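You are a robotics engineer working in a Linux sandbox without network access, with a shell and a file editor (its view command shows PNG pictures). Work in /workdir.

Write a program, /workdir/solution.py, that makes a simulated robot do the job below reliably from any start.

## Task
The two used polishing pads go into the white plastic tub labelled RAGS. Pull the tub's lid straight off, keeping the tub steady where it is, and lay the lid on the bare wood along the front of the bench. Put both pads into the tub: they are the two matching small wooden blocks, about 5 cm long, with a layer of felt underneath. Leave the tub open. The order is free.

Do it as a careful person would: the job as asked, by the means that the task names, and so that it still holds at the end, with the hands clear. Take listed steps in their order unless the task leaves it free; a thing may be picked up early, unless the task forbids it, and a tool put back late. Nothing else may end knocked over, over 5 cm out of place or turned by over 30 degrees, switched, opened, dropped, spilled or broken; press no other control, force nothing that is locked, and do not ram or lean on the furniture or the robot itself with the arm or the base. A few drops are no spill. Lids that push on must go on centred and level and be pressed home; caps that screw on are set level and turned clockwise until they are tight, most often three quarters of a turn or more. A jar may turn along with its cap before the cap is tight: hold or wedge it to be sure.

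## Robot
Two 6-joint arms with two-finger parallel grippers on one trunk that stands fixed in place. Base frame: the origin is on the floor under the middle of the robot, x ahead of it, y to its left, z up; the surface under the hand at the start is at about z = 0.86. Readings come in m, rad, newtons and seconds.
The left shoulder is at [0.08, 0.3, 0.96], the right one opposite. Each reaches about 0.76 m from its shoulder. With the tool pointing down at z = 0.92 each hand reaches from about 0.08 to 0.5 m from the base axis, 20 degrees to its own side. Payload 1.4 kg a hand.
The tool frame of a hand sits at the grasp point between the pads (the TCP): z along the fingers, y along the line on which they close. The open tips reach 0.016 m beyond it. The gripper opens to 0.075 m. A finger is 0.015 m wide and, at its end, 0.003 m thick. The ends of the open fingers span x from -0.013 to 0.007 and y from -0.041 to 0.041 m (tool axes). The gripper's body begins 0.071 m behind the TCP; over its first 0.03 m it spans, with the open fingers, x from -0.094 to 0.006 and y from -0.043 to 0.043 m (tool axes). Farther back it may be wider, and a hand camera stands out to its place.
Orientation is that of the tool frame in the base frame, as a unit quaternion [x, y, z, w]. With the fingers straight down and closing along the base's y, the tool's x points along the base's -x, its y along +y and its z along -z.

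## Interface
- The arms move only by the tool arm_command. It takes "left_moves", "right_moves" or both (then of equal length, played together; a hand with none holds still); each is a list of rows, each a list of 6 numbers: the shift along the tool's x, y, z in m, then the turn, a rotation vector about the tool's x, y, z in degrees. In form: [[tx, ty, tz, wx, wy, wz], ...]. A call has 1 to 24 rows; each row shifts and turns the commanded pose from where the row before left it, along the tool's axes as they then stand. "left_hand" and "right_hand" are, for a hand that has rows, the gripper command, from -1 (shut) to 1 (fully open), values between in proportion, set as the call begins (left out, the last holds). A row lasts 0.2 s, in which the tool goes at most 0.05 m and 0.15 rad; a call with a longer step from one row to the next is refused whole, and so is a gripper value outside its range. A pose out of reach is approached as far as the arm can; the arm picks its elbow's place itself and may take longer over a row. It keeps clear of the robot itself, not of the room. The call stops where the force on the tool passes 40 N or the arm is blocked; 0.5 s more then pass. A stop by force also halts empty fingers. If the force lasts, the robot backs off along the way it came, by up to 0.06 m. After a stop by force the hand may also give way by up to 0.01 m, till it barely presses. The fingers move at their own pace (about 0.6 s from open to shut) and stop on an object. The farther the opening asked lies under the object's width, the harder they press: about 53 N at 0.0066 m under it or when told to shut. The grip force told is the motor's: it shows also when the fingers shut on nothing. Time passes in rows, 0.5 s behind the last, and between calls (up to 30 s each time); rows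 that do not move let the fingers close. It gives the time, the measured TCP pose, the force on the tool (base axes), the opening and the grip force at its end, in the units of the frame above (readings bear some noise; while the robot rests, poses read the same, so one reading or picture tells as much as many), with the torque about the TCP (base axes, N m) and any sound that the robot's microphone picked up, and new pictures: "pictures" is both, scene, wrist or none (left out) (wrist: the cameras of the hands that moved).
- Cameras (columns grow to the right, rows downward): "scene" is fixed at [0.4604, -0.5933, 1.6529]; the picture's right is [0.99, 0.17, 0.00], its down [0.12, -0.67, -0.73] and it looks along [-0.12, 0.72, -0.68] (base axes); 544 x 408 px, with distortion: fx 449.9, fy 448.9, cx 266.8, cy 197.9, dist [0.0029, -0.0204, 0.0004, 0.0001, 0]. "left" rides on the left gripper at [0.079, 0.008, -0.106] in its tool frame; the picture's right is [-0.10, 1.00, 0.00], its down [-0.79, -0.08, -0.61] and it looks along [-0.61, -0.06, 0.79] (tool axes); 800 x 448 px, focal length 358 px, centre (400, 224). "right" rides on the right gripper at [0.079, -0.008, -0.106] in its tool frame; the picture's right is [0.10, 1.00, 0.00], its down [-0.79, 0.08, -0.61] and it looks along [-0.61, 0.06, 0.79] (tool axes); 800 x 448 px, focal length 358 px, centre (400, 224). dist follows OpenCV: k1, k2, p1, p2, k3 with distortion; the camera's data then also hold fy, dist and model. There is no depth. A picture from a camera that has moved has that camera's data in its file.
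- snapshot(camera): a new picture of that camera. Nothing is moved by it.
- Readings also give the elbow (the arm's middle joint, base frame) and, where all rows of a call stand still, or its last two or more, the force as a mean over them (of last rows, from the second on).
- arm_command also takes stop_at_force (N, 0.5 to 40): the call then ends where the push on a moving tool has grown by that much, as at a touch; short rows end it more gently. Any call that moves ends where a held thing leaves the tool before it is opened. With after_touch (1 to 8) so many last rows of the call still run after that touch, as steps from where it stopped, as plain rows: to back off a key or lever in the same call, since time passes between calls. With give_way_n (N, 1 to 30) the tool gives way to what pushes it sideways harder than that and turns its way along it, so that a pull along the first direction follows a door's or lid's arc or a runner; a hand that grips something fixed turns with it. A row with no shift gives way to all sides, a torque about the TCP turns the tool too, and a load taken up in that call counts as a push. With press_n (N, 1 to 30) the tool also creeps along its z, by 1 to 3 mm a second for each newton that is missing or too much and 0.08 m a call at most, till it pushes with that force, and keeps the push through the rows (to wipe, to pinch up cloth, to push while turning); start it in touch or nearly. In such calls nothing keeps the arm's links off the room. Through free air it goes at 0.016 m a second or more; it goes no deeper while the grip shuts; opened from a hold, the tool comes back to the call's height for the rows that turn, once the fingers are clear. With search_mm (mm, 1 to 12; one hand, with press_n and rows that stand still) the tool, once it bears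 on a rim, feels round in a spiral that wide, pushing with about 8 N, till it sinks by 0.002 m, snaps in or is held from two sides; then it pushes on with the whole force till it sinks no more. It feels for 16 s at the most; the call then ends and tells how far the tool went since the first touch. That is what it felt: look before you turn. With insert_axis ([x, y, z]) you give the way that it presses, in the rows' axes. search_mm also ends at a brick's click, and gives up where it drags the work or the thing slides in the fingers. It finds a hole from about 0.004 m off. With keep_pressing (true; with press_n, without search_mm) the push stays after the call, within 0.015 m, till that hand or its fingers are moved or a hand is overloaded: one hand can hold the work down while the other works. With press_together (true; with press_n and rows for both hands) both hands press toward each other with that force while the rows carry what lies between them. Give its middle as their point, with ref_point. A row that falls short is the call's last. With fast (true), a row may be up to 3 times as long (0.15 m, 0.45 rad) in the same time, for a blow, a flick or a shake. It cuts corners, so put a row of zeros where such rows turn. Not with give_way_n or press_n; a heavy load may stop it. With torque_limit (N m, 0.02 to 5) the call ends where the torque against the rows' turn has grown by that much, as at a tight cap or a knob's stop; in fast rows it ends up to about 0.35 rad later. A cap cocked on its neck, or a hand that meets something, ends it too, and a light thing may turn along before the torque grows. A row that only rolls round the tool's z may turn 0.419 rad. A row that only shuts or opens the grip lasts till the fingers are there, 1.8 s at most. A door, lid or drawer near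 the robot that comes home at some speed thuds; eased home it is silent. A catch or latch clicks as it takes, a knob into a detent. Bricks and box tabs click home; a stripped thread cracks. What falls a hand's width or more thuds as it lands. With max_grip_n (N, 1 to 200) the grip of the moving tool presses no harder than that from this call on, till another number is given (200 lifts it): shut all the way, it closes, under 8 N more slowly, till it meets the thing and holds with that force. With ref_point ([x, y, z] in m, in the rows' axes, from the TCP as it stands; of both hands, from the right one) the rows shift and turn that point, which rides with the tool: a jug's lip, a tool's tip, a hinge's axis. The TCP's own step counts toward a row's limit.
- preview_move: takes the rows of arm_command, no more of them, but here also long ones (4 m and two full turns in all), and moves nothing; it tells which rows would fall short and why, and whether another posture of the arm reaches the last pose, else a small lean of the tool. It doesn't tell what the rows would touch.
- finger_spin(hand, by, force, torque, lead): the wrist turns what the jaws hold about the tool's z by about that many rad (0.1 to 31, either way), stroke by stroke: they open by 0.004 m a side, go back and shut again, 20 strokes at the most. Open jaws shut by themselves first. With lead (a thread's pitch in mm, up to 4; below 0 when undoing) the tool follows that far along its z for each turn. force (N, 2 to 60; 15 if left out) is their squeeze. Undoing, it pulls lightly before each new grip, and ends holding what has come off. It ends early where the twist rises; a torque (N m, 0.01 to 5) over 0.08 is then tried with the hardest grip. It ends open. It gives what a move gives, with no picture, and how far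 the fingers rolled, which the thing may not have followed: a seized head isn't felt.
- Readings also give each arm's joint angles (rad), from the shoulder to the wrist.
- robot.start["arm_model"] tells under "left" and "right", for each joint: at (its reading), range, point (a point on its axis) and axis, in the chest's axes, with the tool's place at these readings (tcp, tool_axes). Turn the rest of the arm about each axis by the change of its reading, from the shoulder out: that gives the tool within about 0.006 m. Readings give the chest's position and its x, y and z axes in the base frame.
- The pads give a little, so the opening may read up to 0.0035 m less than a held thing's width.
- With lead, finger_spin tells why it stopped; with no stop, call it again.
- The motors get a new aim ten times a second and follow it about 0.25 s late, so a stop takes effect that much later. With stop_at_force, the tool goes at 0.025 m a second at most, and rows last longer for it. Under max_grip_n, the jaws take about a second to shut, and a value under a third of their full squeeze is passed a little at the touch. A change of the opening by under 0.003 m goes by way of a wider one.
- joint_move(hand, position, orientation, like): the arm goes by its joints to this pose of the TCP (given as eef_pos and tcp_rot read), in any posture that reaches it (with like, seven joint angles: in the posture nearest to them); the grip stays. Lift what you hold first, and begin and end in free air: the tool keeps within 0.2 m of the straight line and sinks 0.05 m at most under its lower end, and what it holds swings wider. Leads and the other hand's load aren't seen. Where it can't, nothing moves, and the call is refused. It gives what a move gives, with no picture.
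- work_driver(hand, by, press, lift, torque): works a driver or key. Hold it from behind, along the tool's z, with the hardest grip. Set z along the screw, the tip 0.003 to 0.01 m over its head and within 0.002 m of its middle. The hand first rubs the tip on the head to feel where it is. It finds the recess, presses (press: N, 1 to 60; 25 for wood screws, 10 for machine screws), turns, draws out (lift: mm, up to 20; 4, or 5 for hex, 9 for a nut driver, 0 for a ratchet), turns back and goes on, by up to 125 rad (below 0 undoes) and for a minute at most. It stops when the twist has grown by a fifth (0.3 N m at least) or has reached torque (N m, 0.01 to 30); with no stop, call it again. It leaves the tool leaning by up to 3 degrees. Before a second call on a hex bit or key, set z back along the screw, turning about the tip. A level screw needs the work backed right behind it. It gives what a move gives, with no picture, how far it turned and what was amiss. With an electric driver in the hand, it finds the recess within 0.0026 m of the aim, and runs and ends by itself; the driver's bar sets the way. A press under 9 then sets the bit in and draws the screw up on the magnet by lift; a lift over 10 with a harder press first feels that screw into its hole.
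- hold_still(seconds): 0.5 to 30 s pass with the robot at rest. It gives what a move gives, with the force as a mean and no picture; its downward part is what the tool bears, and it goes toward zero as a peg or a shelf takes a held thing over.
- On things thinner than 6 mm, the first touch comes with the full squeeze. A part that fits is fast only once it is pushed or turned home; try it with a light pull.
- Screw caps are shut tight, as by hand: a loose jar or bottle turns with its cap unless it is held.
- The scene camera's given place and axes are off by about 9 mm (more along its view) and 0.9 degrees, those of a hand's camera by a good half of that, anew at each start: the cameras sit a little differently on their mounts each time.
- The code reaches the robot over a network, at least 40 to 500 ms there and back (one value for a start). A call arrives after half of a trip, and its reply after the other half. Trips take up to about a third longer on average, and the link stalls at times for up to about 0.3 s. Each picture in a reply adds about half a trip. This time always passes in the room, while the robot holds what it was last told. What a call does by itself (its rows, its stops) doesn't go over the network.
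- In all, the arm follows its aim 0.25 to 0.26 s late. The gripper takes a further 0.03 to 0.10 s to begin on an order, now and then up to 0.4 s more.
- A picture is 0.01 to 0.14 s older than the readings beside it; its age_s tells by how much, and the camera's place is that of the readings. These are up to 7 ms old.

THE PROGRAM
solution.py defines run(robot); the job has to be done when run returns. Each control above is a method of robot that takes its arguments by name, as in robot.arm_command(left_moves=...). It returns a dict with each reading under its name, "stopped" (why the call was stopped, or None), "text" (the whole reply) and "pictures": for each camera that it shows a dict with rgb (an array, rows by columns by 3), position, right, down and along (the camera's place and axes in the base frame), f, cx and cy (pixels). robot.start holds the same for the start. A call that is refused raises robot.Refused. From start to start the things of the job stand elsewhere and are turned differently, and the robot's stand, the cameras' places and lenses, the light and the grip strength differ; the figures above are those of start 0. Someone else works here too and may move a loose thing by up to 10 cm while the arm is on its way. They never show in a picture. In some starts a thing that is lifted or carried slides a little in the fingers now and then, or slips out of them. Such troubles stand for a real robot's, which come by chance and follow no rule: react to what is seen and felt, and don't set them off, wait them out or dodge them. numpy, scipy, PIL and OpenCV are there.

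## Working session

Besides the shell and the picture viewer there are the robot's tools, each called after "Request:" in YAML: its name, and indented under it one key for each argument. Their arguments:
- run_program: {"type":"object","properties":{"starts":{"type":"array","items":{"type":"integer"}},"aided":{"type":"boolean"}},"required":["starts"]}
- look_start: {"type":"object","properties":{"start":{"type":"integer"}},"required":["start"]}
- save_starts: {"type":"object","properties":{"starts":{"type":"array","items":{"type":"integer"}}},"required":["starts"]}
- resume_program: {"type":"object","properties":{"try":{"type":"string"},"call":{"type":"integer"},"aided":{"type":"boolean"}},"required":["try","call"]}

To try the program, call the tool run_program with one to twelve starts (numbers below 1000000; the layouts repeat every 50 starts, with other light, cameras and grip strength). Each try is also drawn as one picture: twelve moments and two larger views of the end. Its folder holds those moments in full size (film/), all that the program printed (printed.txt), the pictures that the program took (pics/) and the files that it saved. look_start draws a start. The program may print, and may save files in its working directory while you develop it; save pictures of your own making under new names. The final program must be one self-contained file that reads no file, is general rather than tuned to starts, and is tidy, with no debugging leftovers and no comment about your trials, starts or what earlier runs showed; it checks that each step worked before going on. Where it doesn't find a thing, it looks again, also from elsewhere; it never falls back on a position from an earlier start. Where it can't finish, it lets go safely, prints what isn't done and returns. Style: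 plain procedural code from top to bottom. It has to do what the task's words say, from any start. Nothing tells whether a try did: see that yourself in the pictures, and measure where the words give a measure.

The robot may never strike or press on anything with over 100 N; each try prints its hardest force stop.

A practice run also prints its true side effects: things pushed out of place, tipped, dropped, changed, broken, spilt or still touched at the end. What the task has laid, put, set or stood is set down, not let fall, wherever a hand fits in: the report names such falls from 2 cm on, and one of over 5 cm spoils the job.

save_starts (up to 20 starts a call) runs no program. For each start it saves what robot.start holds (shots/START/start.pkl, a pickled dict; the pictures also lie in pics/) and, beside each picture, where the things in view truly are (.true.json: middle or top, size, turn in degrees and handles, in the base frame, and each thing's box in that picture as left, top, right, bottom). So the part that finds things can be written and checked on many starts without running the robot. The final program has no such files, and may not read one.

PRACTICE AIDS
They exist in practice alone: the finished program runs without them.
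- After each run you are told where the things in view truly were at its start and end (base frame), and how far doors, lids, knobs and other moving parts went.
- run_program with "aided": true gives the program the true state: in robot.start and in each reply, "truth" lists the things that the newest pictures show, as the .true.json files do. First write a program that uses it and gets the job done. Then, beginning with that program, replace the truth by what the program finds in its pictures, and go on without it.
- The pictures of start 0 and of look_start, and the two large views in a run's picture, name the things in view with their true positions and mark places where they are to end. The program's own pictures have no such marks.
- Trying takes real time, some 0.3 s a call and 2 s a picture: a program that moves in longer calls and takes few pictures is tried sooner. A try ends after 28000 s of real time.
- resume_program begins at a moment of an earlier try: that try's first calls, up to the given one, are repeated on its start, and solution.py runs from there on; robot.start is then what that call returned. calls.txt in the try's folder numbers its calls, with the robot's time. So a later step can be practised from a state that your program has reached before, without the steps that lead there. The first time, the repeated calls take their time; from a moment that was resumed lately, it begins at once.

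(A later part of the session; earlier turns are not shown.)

```bash
cd /workdir; grep -n -A62 "dropped 3" runs/132_start305/log.txt | cut -c1-200 | sed 's/oil pad.*//'; grep -A14 "dropped 3" runs/132_start24/log.txt | grep search; grep -h -A8 "! dropped" runs/132_*/log.txt | grep "search [so]\|! dropped" | sed 's/oil pad.*//' | cut -c1-150
```

```text
64:[81 t=130]   ! dropped 3 ite tub:[0.479, 0.126, 0.935]y93t0 tub lid:[0.478, 0.072, 1.045]y91t9 
65-[81 t=130]   SETBACK in lift_lid dropped
66-[82 t=130]   after lift_lid ite tub:[0.479, 0.126, 0.935]y93t0 tub lid:[0.478, 0.072, 1.045]y91t9 
67-[82 t=130] look_for_tub
68-[86 t=141]   v09 search shut_tub_edges [0.49, 0.42, 0.39] [0.465 0.123 1.651]
69-[86 t=141]   v09 search open_tub_edges [0.46, 0.38, 0.31] [0.467 0.12  1.55 ]
70-[86 t=141] look_over_bench
71-[88 t=147]   v10 sight right shut_tub_edges score 0.45 h 0.214 at [0.493 0.128 1.568] vs truth [14.  2.] -3deg dz -18.9 tilt 5.5 (2.7s)
72-[88 t=147]   v10 search lid_edges [0.14, 0.14, 0.12] [ 0.486 -0.176  0.63 ]
73-[88 t=147]   v10 pads 2: 0.46[-16.  -2.   1.] 0.41[-15. -11.   5.] 0.28FALSE[ 0.4  -0.12  1.53] 0.27FALSE[ 0.47 -0.1   1.84]
74-[90 t=154]   v11 sight right shut_tub_edges score 0.46 h 0.220 at [0.503 0.109 1.582] vs truth [ 24. -17.] -2deg dz -15.0 tilt 4.2 (2.3s)
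75-[90 t=154]   v11 pads 2: 0.43[-14.  -9.   0.] 0.42[-14.  -9.   5.] 0.37[-13.  -6.  -8.] 0.30[-20. -13.  64.]
76-[93 t=163]   v12 sight left shut_tub_edges score 0.51 h 0.215 at [0.501 0.129 1.645] vs truth [22.  3.] 1deg dz -5.0 tilt 4.1 (2.5s)
77-[93 t=163]   v12 pads 1: 0.41[-17.  -8.  -2.] 0.30FALSE[0.6  0.28 1.42] 0.21FALSE[0.6  0.29 1.04] 0.21FALSE[0.6  0.26 2.67]
78-[95 t=170]   v13 sight left shut_tub_edges score 0.43 h 0.221 at [0.486 0.133 1.644] vs truth [7. 7.] 1deg dz -5.6 tilt 1.0 (2.4s)
79-[95 t=170]   v13 pads 0: 0.32FALSE[0.62 0.25 2.89] 0.25FALSE[0.58 0.47 2.52] 0.24FALSE[0.58 0.27 2.16] 0.21FALSE[0.58 0.48 0.83]
80-[96 t=176]   v13 pads 2: 0.46[-14.  -7.  -3.] 0.42[-17. -12.  -0.] 0.41[-15.  -9.  -3.] 0.31FALSE[ 0.59 -0.62  1.4 ]
81-[96 t=176] brace_tub
82-[99 t=186]   v14 sight left open_tub_edges score 0.44 h 0.140 at [0.458 0.173 1.565] vs truth [-9.  1.] 2deg dz 2.2 tilt 1.6 (3.8s)
83-[100 t=186]   v15 sight right open_tub_edges score 0.45 h 0.141 at [0.44  0.168 1.585] vs truth [-27.  -4.] 3deg dz -14.9 tilt 0.8 (3.5s)
84-[100 t=186]   SETBACK in brace_tub the tub is not where it was expected
85-[101 t=186]   after brace_tub ite tub:[0.467, 0.172, 0.935]y88t0 tub lid:[0.456, 0.041, 0.997]y88t7 
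86-[101 t=186] look_for_tub
87-[105 t=206]   v16 search shut_tub_edges [0.55, 0.41, 0.4] [0.457 0.171 1.531]
88-[105 t=206]   v16 search open_tub_edges [0.5, 0.38, 0.33] [0.458 0.167 1.489]
89-[105 t=206] look_over_bench
90-[107 t=212]   v17 sight right shut_tub_edges score 0.43 h 0.216 at [0.481 0.174 1.454] vs truth [14.  2.] -5deg dz -16.3 tilt 5.8 (2.4s)
91-[107 t=212]   v17 search lid_edges [0.13, 0.1, 0.1] [ 0.484 -0.167  0.842]
92-[107 t=212]   v17 pads 2: 0.47[-15.   1.   0.] 0.43[-12.  -7.   4.] 0.28FALSE[ 0.42 -0.13  0.22] 0.24FALSE[ 0.57 -0.52  1.54]
93-[109 t=219]   v18 sight right shut_tub_edges score 0.46 h 0.206 at [0.487 0.146 1.476] vs truth [ 20. -26.] -3deg dz -26.9 tilt 3.8 (1.8s)
94-[109 t=219]   v18 pads 2: 0.45[-21.   6.  -1.] 0.43[-13.  -6.   4.] 0.28[-23.  -1.  64.] 0.23[-4.  6. -2.]
95-[112 t=227]   v19 sight left shut_tub_edges score 0.44 h 0.224 at [0.482 0.173 1.558] vs truth [15.  1.] 1deg dz 6.5 tilt 2.1 (2.8s)
96-[112 t=227]   v19 pads 1: 0.38[-16.  -5.   4.] 0.27FALSE[0.62 0.34 3.09] 0.25FALSE[0.6  0.34 3.09] 0.20FALSE[0.6  0.31 2.88]
97-[114 t=235]   v20 sight left shut_tub_edges score 0.43 h 0.223 at [0.489 0.17  1.557] vs truth [22. -2.] 1deg dz 7.2 tilt 0.5 (2.7s)
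98-[114 t=235]   v20 pads 0: 0.26FALSE[0.61 0.48 2.51] 0.25FALSE[0.59 0.48 0.98] 0.22FALSE[ 0.61  0.53 -0.01] 0.22FALSE[0.6  0.27 2.16]
99-[115 t=240]   v20 pads 2: 0.47[-14.  -7.  -3.] 0.39[-17. -12.  -0.] 0.34FALSE[ 0.59 -0.65  1.4 ] 0.34FALSE[ 0.59 -0.65  1.4 ]
100-[115 t=240] brace_tub
101-[118 t=251]   v21 sight left open_tub_edges score 0.47 h 0.125 at [0.458 0.221 1.474] vs truth [0. 0.] 0deg dz 0.5 tilt 0.2 (3.7s)
102-[119 t=251]   v22 sight right open_tub_edges score 0.51 h 0.139 at [0.431 0.216 1.514] vs truth [-27.  -5.] 3deg dz -18.1 tilt 1.6 (3.9s)
103-[119 t=251]   SETBACK in brace_tub the tub is not where it was expected
104-[120 t=251]   after brace_tub ite tub:[0.458, 0.221, 0.935]y84t0 tub lid:[0.434, 0.09, 0.998]y88t5 
105-[120 t=251] look_for_tub
106-[125 t=275]   v23 search shut_tub_edges [0.41, 0.39, 0.38] [ 0.617 -0.048  1.557]
107-[125 t=275]   v23 search open_tub_edges [0.37, 0.34, 0.32] [ 0.61  -0.533  1.54 ]
108-[125 t=275] look_over_bench
109-[127 t=280]   v24 sight right shut_tub_edges score 0.30 h 0.218 at [ 0.582 -0.027  1.619] vs truth [ 124. -248.] 9deg dz -13.4 tilt 2.7 (1.9s)
110-[127 t=280]   v24 search lid_edges [0.3, 0.19, 0.18] [0.563 0.33  1.33 ]
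111-[127 t=280]   v24 pads 2: 0.45[-14.  19.  -4.] 0.39[ 24.  33. -11.] 0.26[20. 33. 12.] 0.24FALSE[ 0.44 -0.1   0.08]
112-[129 t=287]   v25 sight right shut_tub_edges score 0.36 h 0.212 at [ 0.664 -0.112  1.481] vs truth [ 206. -333.] 1deg dz -21.3 tilt 2.4 (2.0s)
113-[129 t=287]   v25 search lid_edges [0.32, 0.25, 0.13] [0.613 0.268 2.938]
114-[129 t=287]   v25 pads 2: 0.39[ 39. -10.  -1.] 0.34FALSE[ 0.42 -0.02  1.67] 0.24[43.  2. 65.] 0.22[  0. -31.  57.]
115-[132 t=295]   v26 sight left shut_tub_edges score 0.35 h 0.205 at [ 0.615 -0.066  1.522] vs truth [ 157. -287.] 3deg dz -14.3 tilt 1.4 (1.8s)
116-[132 t=295]   v26 pads 1: 0.48[ 5. -8.  1.] 0.31FALSE[0.58 0.43 0.  ] 0.26FALSE[0.62 0.39 0.41] 0.25FALSE[0.57 0.37 0.41]
117-[134 t=302]   v27 sight left shut_tub_edges score 0.37 h 0.225 at [ 0.643 -0.04   1.599] vs truth [ 185. -261.] 8deg dz 2.9 tilt 2.4 (2.2s)
118-[134 t=302]   v27 search lid_edges [0.28, 0.25, 0.17] [0.49  0.207 1.479]
119-[134 t=302]   v27 pads 0: 0.36FALSE[0.61 0.29 1.54] 0.30FALSE[0.61 0.48 1.26] 0.26FALSE[0.61 0.29 2.15] 0.21FALSE[0.61 0.46 2.67]
120-[135 t=307]   v27 pads 2: 0.47[-14.  -7.  -3.] 0.40[-17. -12.  -8.] 0.30FALSE[ 0.6  -0.65  1.25] 0.30FALSE[ 0.59 -0.65  1.4 ]
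121-[135 t=307] brace_tub
122-[137 t=317]   SETBACK in brace_tub the left hand did not get to where it was sent
123-[138 t=317]   after brace_tub ite tub:[0.455, 0.086, 0.943]y72t13 tub lid:[0.597, -0.132, 0.987]y79t15 
124-[138 t=317] look_for_tub
125-[140 t=322]   rebase left None
126-[142 t=326]   v28 search shut_tub_edges [0.42, 0.4, 0.38] [ 0.616 -0.046  1.544]
[61 t=97]   v09 search shut_tub_edges [0.49, 0.49, 0.37] [0.501 0.125 0.641]
[61 t=97]   v09 search open_tub_edges [0.38, 0.33, 0.32] [0.501 0.123 0.636]
[65 t=108]   v11 search lid_edges [0.28, 0.27, 0.27] [0.678 0.213 1.667]
[49 t=82]   ! dropped 0 ite tub:[0.533, 0.277, 0.935]y161t0 tub lid:[0.53, 0.267, 1.014]y161t0 
[56 t=97]   v09 search shut_tub_edges [0.46, 0.44, 0.37] [0.534 0.275 2.799]
[56 t=97]   v09 search open_tub_edges [0.43, 0.3, 0.29] [0.534 0.28  2.83 ]
[56 t=88]   ! dropped 3 ite tub:[0.527, 0.173, 0.935]y-137t0 tub lid:[0.495, 0.137, 1.014]y-143t0 
[61 t=97]   v09 search shut_tub_edges [0.49, 0.49, 0.37] [0.501 0.125 0.641]
[61 t=97]   v09 search open_tub_edges [0.38, 0.33, 0.32] [0.501 0.123 0.636]
[78 t=127]   ! dropped 0 ite tub:[0.535, 0.188, 0.935]y120t0 tub lid:[0.527, 0.196, 1.014]y122t0 
[86 t=144]   v09 search shut_tub_edges [0.48, 0.3, 0.3] [0.53  0.187 2.11 ]
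[86 t=144]   v09 search open_tub_edges [0.44, 0.3, 0.29] [0.522 0.196 2.114]
[81 t=130]   ! dropped 3 ite tub:[0.479, 0.126, 0.935]y93t0 tub lid:[0.478, 0.072, 1.045]y91t9 
[86 t=141]   v09 search shut_tub_edges [0.49, 0.42, 0.39] [0.465 0.123 1.651]
[86 t=141]   v09 search open_tub_edges [0.46, 0.38, 0.31] [0.467 0.12  1.55 ]
[115 t=229]   ! dropped 0 ite tub:[0.615, 0.071, 0.935]y-10t0 tub lid:[0.615, 0.043, 1.017]y-9t3 
[122 t=244]   v16 search shut_tub_edges [0.41, 0.4, 0.32] [0.602 0.073 2.813]
[122 t=244]   v16 search open_tub_edges [0.42, 0.37, 0.35] [0.595 0.072 2.951]
[62 t=103]   ! dropped 2 ite tub:[0.489, 0.055, 0.935]y-16t0 tub lid:[0.495, 0.053, 1.014]y-25t0 
[69 t=116]   v09 search shut_tub_edges [0.41, 0.28, 0.27] [0.484 0.048 2.833]
[69 t=116]   v09 search open_tub_edges [0.38, 0.25, 0.23] [0.49  0.048 2.726]
[63 t=107]   ! dropped 2 ite tub:[0.529, -0.019, 0.935]y-163t0 tub lid:[0.513, 0.002, 1.014]y-167t0 
[70 t=121]   v10 search shut_tub_edges [0.43, 0.4, 0.38] [ 0.519 -0.016  0.283]
[70 t=121]   v10 search open_tub_edges [0.37, 0.32, 0.31] [0.5   0.007 0.227]
[57 t=91]   ! dropped 3 ite tub:[0.546, 0.092, 0.935]y-109t0 tub lid:[0.524, 0.035, 1.014]y-105t0 
[62 t=101]   v09 search shut_tub_edges [0.43, 0.36, 0.3] [0.539 0.093 1.239]
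[62 t=101]   v09 search open_tub_edges [0.4, 0.33, 0.32] [0.54  0.092 1.251]
[52 t=101]   ! dropped 2 ite tub:[0.524, 0.171, 0.935]y-137t0 tub lid:[0.519, 0.154, 1.014]y-145t0 
[59 t=117]   v10 search shut_tub_edges [0.48, 0.45, 0.32] [0.519 0.163 0.777]
[59 t=117]   v10 search open_tub_edges [0.38, 0.3, 0.29] [0.517 0.152 0.631]
[68 t=115]   ! dropped 3 ite tub:[0.532, 0.001, 0.935]y5t0 tub lid:[0.522, 0.02, 1.014]y0t0 
[73 t=126]   v09 search shut_tub_edges [0.42, 0.29, 0.29] [0.53  0.014 0.007]
[73 t=126]   v09 search open_tub_edges [0.38, 0.37, 0.31] [ 0.636 -0.428  0.838]
```

View /workdir/runs/132_start305/film.png

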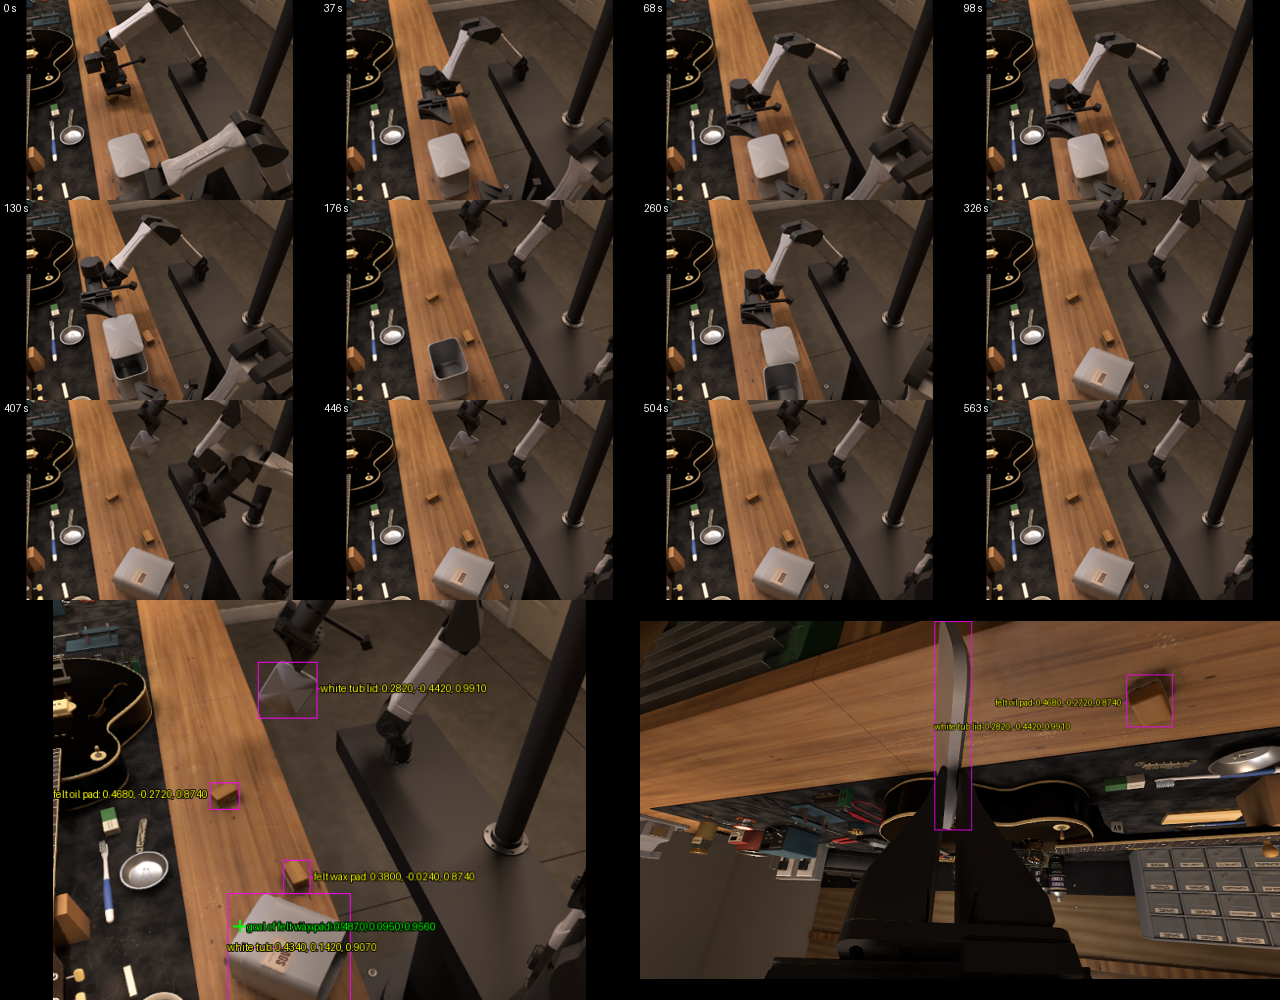

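```bash
cd /workdir && cat dev/build.sh && dev/build.sh && diff solution.py dev/final_v6.py; awk 'length>120' solution.py | wc -l; wc -l solution.py; python3 -m pyflakes solution.py 2>&1 | head
```

```text
#!/bin/bash
cd /workdir; cat src/[a-y]_*.py "$@" > solution.py; python3 -c "import ast;ast.parse(open('solution.py').read())"; wc -l solution.py
1620 solution.py
1379,1380c1379
<     That hand still steadies the tub. The other comes out from under the lid and pushes till it bears on the wall,
<     in short steps, since over a long one its height strays by more than the lid is thick.
---
>     That hand still steadies the tub. The other comes out from under the lid and pushes till it bears on the wall.
1385,1388c1384,1385
<     push = (0.06, 0.048, 0.036, 0.025, 0.015, 0.005, -0.005, 0.008, 0.06)
<     for up, outs in ((0, [0.06]), (rise, push), (0, (0.06, 0.03, 0.008, 0))):
<         for out in outs:
<             settle(s, {hand: (p + out * plan.inward + up * UP, R)}, tries=2, near=0.0025)
---
>     for out, up in ((0.06, 0), (0.06, rise), (0.01, rise), (-0.005, rise), (0.06, rise), (0.06, 0), (0.008, 0), (0, 0)):
>         settle(s, {hand: (p + out * plan.inward + up * UP, R)}, tries=2, near=0.0025)
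0
1620 solution.py
python3.13: No module named pyflakes
```

```bash
cd /workdir && cat src/f_job*
```

```text
# ---------------------------------------------------------------- the lid


def let_go(s, hand, opening):
    """Open the fingers; if they are empty they stay shut, so as not to catch on anything."""
    s.held, s.load[hand] = None, ()
    if opening_of(s, hand) > EMPTY_OPENING:
        set_grip(s, hand, opening)


def take_hold(s, hand, name, width, open_to, force=FULL_GRIP):
    """Shut the fingers on a thing of that width; anything else is let go again."""
    set_grip(s, hand, 0, force=force)
    if abs(opening_of(s, hand) + 0.001 - width) > 0.003 + 0.06 * width:
        let_go(s, hand, open_to)
        raise Setback(f"the {hand} hand did not get hold of the {name}")
    s.held = SimpleNamespace(hand=hand, name=name, width=width, taken_at=true_pose(s, hand))


def check_hold(s):
    """Make sure that the held thing is still between the fingers."""
    held = s.held
    if opening_of(s, held.hand) < EMPTY_OPENING:
        s.held, s.load[held.hand] = None, ()
        raise Setback(f"the {held.name} has slipped out of the {held.hand} hand")


def brace_tub(s, plan):
    """Bring both hands up to opposite walls and let their cameras measure where they stand."""
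    for hand, hold in plan.holds.items():
        forget_error(s, hand)
        travel(s, hand, *off_wall(s, hold, STAND_OFF), rest=2, openings={hand: BRACE_OPENING})
    edges, least = (open_tub_edges, ASKEW_SCORE) if s.lid_loose else (shut_tub_edges, TUB_SCORE)
    expected = s.tub
    offset = sight_tub(s, SIDE, edges, 0.054, least)
    if length(offset) > 0.045 and not missed_at(s, expected):
        s.misses.append(expected)  # if the scene camera shows it there once more, that camera is off
        raise Setback("the tub is not where it was expected")
    shift_scene(s, offset)
    settle(s, {hand: off_wall(s, hold, 0.06) for hand, hold in plan.holds.items()}, tries=2)
    sight_tub(s, SIDE, edges, 0.018, least, again=True)
    if not s.lid_loose:
        settle(s, {plan.hand: off_wall(s, plan.holds[plan.hand], 0.016)}, tries=2)
        sight_brim(s, plan.hand)
    for hand, (shift, _) in s.error.items():  # a loose lid can pass for the rim, so the heights seen first are kept
        shift[2] = plan.height_errors.setdefault(hand, shift[2])


def squeeze(s, plan, rests, force):
    """Press the tub between the hands, and a little down onto the bench; both must stay where they are."""
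    press(s, rests, {plan.hand: force * plan.inward, OTHER[plan.hand]: -force * (plan.inward + 0.25 * UP)})
    if max(length(tool_pose(s, hand)[0] - arm_pose(hand, q)[0]) for hand, q in rests.items()) > 0.012:
        raise Setback("the fingers are sliding on the tub's walls")


def feel_wall(s, hand, face):
    """Correct where a hand is taken to be by the wall that its fingertips touch."""
    inward, half = wall(s, face)
    tips = place(*true_pose(s, hand), finger_points(opening_of(s, hand))[:4])
    shift, twist = s.error[hand]
    s.error[hand] = shift - (half + ((tips - on_bench(s.tub)) @ inward).max()) * inward, twist


def spread_fingers(s, plan):
    """Spread the prising fingers step by step till the lid pops, which also tells how high they truly are."""
    hand = plan.hand
    for opening in SPREADS:
        set_grip(s, hand, opening, rest=1)
        if s.lid_loose:
            top = true_pose(s, hand)[0][2] + opening_of(s, hand) / 2 + FINGERTIP
            plan.height_errors[hand] += np.clip(top, RIM - 0.001, RIM + 0.005) - top
            s.error[hand][0][2] = plan.height_errors[hand]
            return


def loosen_lid(s, plan):
    """Steady the tub between the hands and spread one pair of fingers under the brim till the lid pops.

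    These fingers point a little upward, so that the lower one holds the wall down while the upper one lifts.
    They begin low, since a finger that met the lid's edge would push it flush and leave no brim to lift.
    """
    holds = dict(plan.holds)
    for force, pitch, lower in PRISING_TRIES:
        holds[plan.hand] = repitched(plan.holds[plan.hand], pitch)._replace(height=PRISING_HEIGHT - lower)
        for distance, tries, near in ((0.009, 3, 0.0015), (0, 2, 0.0025)):
            settle(s, {hand: off_wall(s, hold, distance) for hand, hold in holds.items()}, tries=tries, near=near)
        rests = {hand: posture(s, hand) for hand in SIDE}
        try:
            squeeze(s, plan, rests, 4)
            if not s.lid_loose:
                squeeze(s, plan, rests, force)
                spread_fingers(s, plan)
            if s.lid_loose:  # a lid that is only just out of its seat snaps back
                set_grip(s, plan.hand, opening_of(s, plan.hand) + 0.007, rest=1)
            squeeze(s, plan, rests, 2)
            for hand, hold in holds.items():
                feel_wall(s, hand, hold.face)
        finally:
            press(s, rests, {hand: np.zeros(3) for hand in SIDE})
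        if s.lid_loose:
            return
        shift_hand(s, plan.hand, -0.008 * plan.inward, rest=0)
        set_grip(s, plan.hand, BRACE_OPENING, rest=1)
    raise Setback("the lid has not come loose")


def push_lid_back(s, plan):
    """Slide a lid that lies askew on the tub toward the hand that is to take it, till its far edge is flush.

    That hand still steadies the tub. The other comes out from under the lid and pushes till it bears on the wall,
    in short steps, since over a long one its height strays by more than the lid is thick.
    """
    hand = OTHER[plan.hand]
    p, R = off_wall(s, plan.holds[hand], 0)
    rise = RIM + 0.002 - BACKING_HEIGHT
    push = (0.06, 0.048, 0.036, 0.025, 0.015, 0.005, -0.005, 0.008, 0.06)
    for up, outs in ((0, [0.06]), (rise, push), (0, (0.06, 0.03, 0.008, 0))):
        for out in outs:
            settle(s, {hand: (p + out * plan.inward + up * UP, R)}, tries=2, near=0.0025)


def fork_lid(s, plan, distances, rise=0.0):
    """Bring the level, open fingers round the lid's edge, by these distances from the wall; returns their hold."""
    hand = plan.hand
    hold = repitched(plan.holds[hand], 0)._replace(height=RIM + LID_THICKNESS / 2 + rise)
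    glide(s, {hand: aim_at(s, hand, *off_wall(s, hold, distances[0]))}, openings={hand: FORK_OPENING})
    for distance in distances[1:]:
        settle(s, {hand: off_wall(s, hold, distance)}, tries=2)
    return hold


def lid_juts_out(s, plan):
    """Feel whether a lid that has fallen back onto the tub juts out far enough for a deep grip."""
    fork_lid(s, plan, (0.055, 0.04, 0.015))
    set_grip(s, plan.hand, 0, force=GENTLE_GRIP)
    felt = opening_of(s, plan.hand) > EMPTY_OPENING
    set_grip(s, plan.hand, FORK_OPENING)
    return felt


def draw_lid(s, plan):
    """Raise the lid a little by its narrow brim and rest it on the rim nearer to the hand, for a deeper grip."""
    other = OTHER[plan.hand]
    settle(s, {other: off_wall(s, plan.holds[other], 0.007)}, tries=2)  # a wedged tub would cling to the lower finger
    fork_lid(s, plan, (0.02, 0.01, -0.0025), rise=0.003)  # the prised edge stands a little proud
    take_hold(s, plan.hand, "lid", LID_THICKNESS, FORK_OPENING, GENTLE_GRIP)
    p, R = s.held.taken_at
    try:
        for draw, rise in ((0, 0.011), (LID_DRAW, 0.006)):
            if not s.lid_loose:
                raise Setback("the lid has snapped shut again")
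            settle(s, {plan.hand: (p - draw * plan.inward + rise * UP, R)}, 0.005, tries=2, near=0.003)
            check_hold(s)
    finally:
        let_go(s, plan.hand, FORK_OPENING)


def lift_lid(s, plan):
    """Pull the lid straight up and take the steadying hand away; the lid goes back down if the tub comes with it."""
    hand, other = plan.hand, OTHER[plan.hand]
    hold = fork_lid(s, plan, (0.02, 0.014, 0.0045))
    take_hold(s, hand, "lid", LID_THICKNESS, FORK_OPENING)
    p, R = s.held.taken_at
    s.load[hand] = lid_spheres(s.tub - LID_DRAW * plan.inward, p, R)
    s.lid_grip = spin(2, -s.tub[2] - hold.face * np.pi / 2) @ hold.R, hold.face, hold.shift
    settle(s, {hand: (p + 0.04 * UP, R)}, tries=2, near=0.007)
    check_hold(s)
    if tub_came_along(s, hand):
        s.lid_loose = False
        settle(s, {hand: (p, R)}, tries=2)
        let_go(s, hand, FORK_OPENING)
        raise Setback("the lid has snapped shut again")
    settle(s, {other: off_wall(s, plan.holds[other], 0.06)}, tries=1)


def lay_lid(s):
    """Carry the lid to the bare wood, set its far edge down, lower its near edge and slip the finger out."""
    hand = s.held.hand
    park(s, OTHER[hand])
    level, face, shift = s.lid_grip
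    spot = plan_lay(s, hand, level, face, shift)
    far_down, near_down, finger_out = lay_poses(spot, level, LID_HALF[face % 2], shift)
    forget_error(s, hand)
    travel(s, hand, far_down[0] + 0.035 * UP, far_down[1], step=0.025)
    check_hold(s)
    s.lid_off = True
    settle(s, {hand: (far_down[0] - 0.005 * UP, far_down[1])}, tries=1)
    let_go(s, hand, FORK_OPENING)
    for p, R in (near_down, finger_out, (finger_out[0] - 0.05 * finger_out[1][:, 2], finger_out[1])):
        glide(s, {hand: aim_at(s, hand, p, R)}, 0.008)


def take_off_lid(s):
    """Loosen the lid, lift it and lay it down; one that falls back onto the tub is pushed straight and taken again."""
    askew = s.lid_loose
    if not (askew and s.brace) or abs(wrap(s.tub[2] - s.brace.yaw)) > 0.15:
        s.brace = plan_brace(s)
    plan, hand = s.brace, s.brace.hand
    s.spent.append(hand)
    brace_tub(s, plan)
    for last_try in (False, True):
        loosen_lid(s, plan)
        set_grip(s, hand, BRACE_OPENING, rest=1)
        if askew:
            push_lid_back(s, plan)
        shift_hand(s, hand, -(0.05 if askew else 0.02) * plan.inward, 0.007, rest=0)
        try:
            if not (askew and lid_juts_out(s, plan)):
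                draw_lid(s, plan)
            lift_lid(s, plan)
            break
        except Setback as trouble:
            if last_try or opening_of(s, hand) > EMPTY_OPENING:
                raise
            print(f"Setback: {trouble}.")
        askew, s.held, s.load[hand] = True, None, ()
        shift_hand(s, hand, -0.05 * plan.inward, rest=0, openings={hand: BRACE_OPENING})
        settle(s, {hand: off_wall(s, plan.holds[hand], 0.06)}, tries=2)
    lay_lid(s)


# ---------------------------------------------------------------- the pads


def pick_pad(s, pad):
    """Take a pad with the hand that can best bring it to the tub."""
    grasps = [plan_grasp(s, hand, pad) for hand in SIDE]
    grasp = min(grasps, key=lambda g: g.cost + plan_release(s, g.hand, g.load, g.width).cost)
    hand = grasp.hand
    park(s, OTHER[hand])
    s.misses.append(pad)
    forget_error(s, hand)
    for _ in range(3):
        travel(s, hand, *pad_view_pose(s, pad, grasp), rest=2, openings={hand: FULL_OPENING})
        expected, earlier = pad, grasp
        pad = sight_pad(s, hand, pad, 0.07)
        grasp = plan_grasp(s, hand, pad)
        if length((pad - expected)[:2]) < 0.045 and length(turn_vector(grasp.R.T @ earlier.R)) < 0.5:
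            break
    settle(s, {hand: (grasp.p - 0.05 * grasp.R[:, 2], grasp.R)}, 0.015, tries=2, near=0.005)
    pad = sight_pad(s, hand, pad, 0)
    grasp = plan_grasp(s, hand, pad, grasp)
    s.pads = other_pads(s, pad)
    settle(s, {hand: (grasp.p - 0.035 * grasp.R[:, 2], grasp.R)}, tries=1, near=0.003)
    settle(s, {hand: (grasp.p, grasp.R)}, tries=2, near=0.003)
    take_hold(s, hand, "pad", grasp.width, FULL_OPENING)
    s.load[hand] = grasp.load
    s.misses.pop()
    glide(s, {hand: aim_at(s, hand, grasp.lifted, grasp.R)}, 0.015)
    check_hold(s)


def stow_pad(s):
    """Lower the held pad into the tub as far as the hand fits, and let go."""
    hand, width = s.held.hand, s.held.width
    forget_error(s, hand)
    release = plan_release(s, hand, s.load[hand], width)
    travel(s, hand, *tub_view_pose(s, hand, release.azimuth), rest=2)
    check_hold(s)
    sight_tub(s, [hand], open_tub_edges, 0.036)
    release = plan_release(s, hand, s.load[hand], width)
    travel(s, hand, release.above, release.R, step=0.02)
    settle(s, {hand: (release.above, release.R)}, tries=2, near=0.003)
    check_hold(s)
    settle(s, {hand: (release.p, release.R)}, tries=1)
    check_hold(s)
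    miss = true_pose(s, hand)[0] - release.p
    if length(miss[:2]) > 0.012 or miss[2] > 0.015:
        raise Setback("the pad did not get into the tub's mouth")
    s.stowed += 1
    let_go(s, hand, width + 0.012)
    glide(s, {hand: aim_at(s, hand, release.above, release.R)}, 0.015)


# ---------------------------------------------------------------- the job


def wake(robot):
    """The state of the job as it begins."""
    s = SimpleNamespace(robot=robot, reading=robot.start, adrift=set(), held=None,
                        views=[], rival_fits={}, scene_shift=np.zeros(3), strip=None, tub=None, tub_edges=None,
                        brace=None, spent=[], lid=None, lid_grip=None, lid_loose=False, lid_off=False,
                        pads=[], misses=[], stowed=0)
    s.aim = {hand: tool_pose(s, hand) for hand in SIDE}
    s.error = {hand: (np.zeros(3), np.eye(3)) for hand in SIDE}
    s.sag = {hand: np.zeros(6) for hand in SIDE}
    s.load = {hand: () for hand in SIDE}
    s.mount = {hand: find_mount(s, hand) for hand in SIDE}
    return s


def work_on(s):
    """Look at how things stand and do the next part of the job; tells whether there was one."""
    if s.held:
        set_grip(s, s.held.hand, 0)
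        check_hold(s)
    look_for_tub(s)
    if s.held:
        (lay_lid if s.held.name == "lid" else stow_pad)(s)
        return True
    look_over_bench(s)
    if any(pad[0] < s.strip + STRIP_DEPTH / 2 and not missed_at(s, pad) for pad in s.pads):
        s.stowed = min(s.stowed, 1)
    if not s.lid_off:
        take_off_lid(s)
    elif s.pads and s.stowed < 2:
        pick_pad(s, s.pads[0])
        stow_pad(s)
    else:
        return False
    return True


def put_back(s):
    """Set the held thing down where it was taken, or failing that leave it low over the bench."""
    hand, (p, R) = s.held.hand, s.held.taken_at
    with suppress(Setback):
        back_off(s, hand)
        travel(s, hand, p + 0.04 * UP, R, step=0.02)
        glide(s, {hand: aim_at(s, hand, p + 0.003 * UP, R)})
    let_go(s, hand, s.held.width + 0.02)


def run(robot):
    """Do the job part by part, looking anew after each setback, and end with the hands drawn back."""
    s = wake(robot)
    find_tub(s, take_view(s, "scene"))
    with suppress(Setback):
        glide(s, {hand: (s.aim[hand][0] + 0.025 * UP, s.aim[hand][1]) for hand in SIDE}, rest=0)
    troubles = []
    for _ in range(20):
        try:
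            if not work_on(s):
                break
        except Setback as trouble:
            print(f"Setback: {trouble}.")
            troubles.append(str(trouble))
            if troubles.count(str(trouble)) > 3:
                break
    if s.held:
        with suppress(Setback):
            put_back(s)
    for hand in SIDE:
        with suppress(Setback):
            park(s, hand)
    if not s.lid_off:
        print("Not done: the lid has not been taken off and laid down.")
    elif s.lid is None or abs(s.lid[0] - s.strip) > STRIP_DEPTH / 2 - LID_HALF[1]:
        print("Not done for certain: the lid is off, but it has not been seen lying wholly on the bare wood.")
    if s.stowed < 2:
        print(f"Not done: only {s.stowed} of the two pads are known to be in the tub.")
```

```bash
cd /workdir && cp solution.py dev/final_v7.py && cp -r src dev/src_v7 && grep -nE "truth|open\(|pickle|\.save|imwrite|start [0-9]" solution.py | head; head -30 solution.py
```

```text
"""Open the RAGS tub, lay its lid on the bare wood and put the two polishing pads into it.

The tub is wider than a gripper opens, so both hands steady it by pressing on opposite walls.
One of them eases the lid up from under its brim, takes it by its edge and lifts it off.
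Things are found by fitting their outlines to pictures; the same fits tell where the soft arms truly are.
The state of the job is kept in one namespace, s. Lengths are in m, angles in rad and forces in N.
"""
from collections import namedtuple
from contextlib import suppress
from itertools import chain
from types import SimpleNamespace

import cv2
import numpy as np
from scipy.spatial.transform import Rotation

UP = np.array([0.0, 0.0, 1.0])
BENCH = 0.86
STRIP_DEPTH = 0.24
NEAREST_STRIP = 0.44
TUB_HALF = np.array([0.064, 0.047])
TUB_HEIGHT = 0.15
RIM = BENCH + TUB_HEIGHT
LID_HALF = np.array([0.068, 0.050])
LID_THICKNESS = 0.007
PAD_SIZE = np.array([0.052, 0.032, 0.028])
TUB_SCORE = 0.38
ASKEW_SCORE = 0.32
LID_SCORE = 0.55
BRIM_SCORE = 0.55
```

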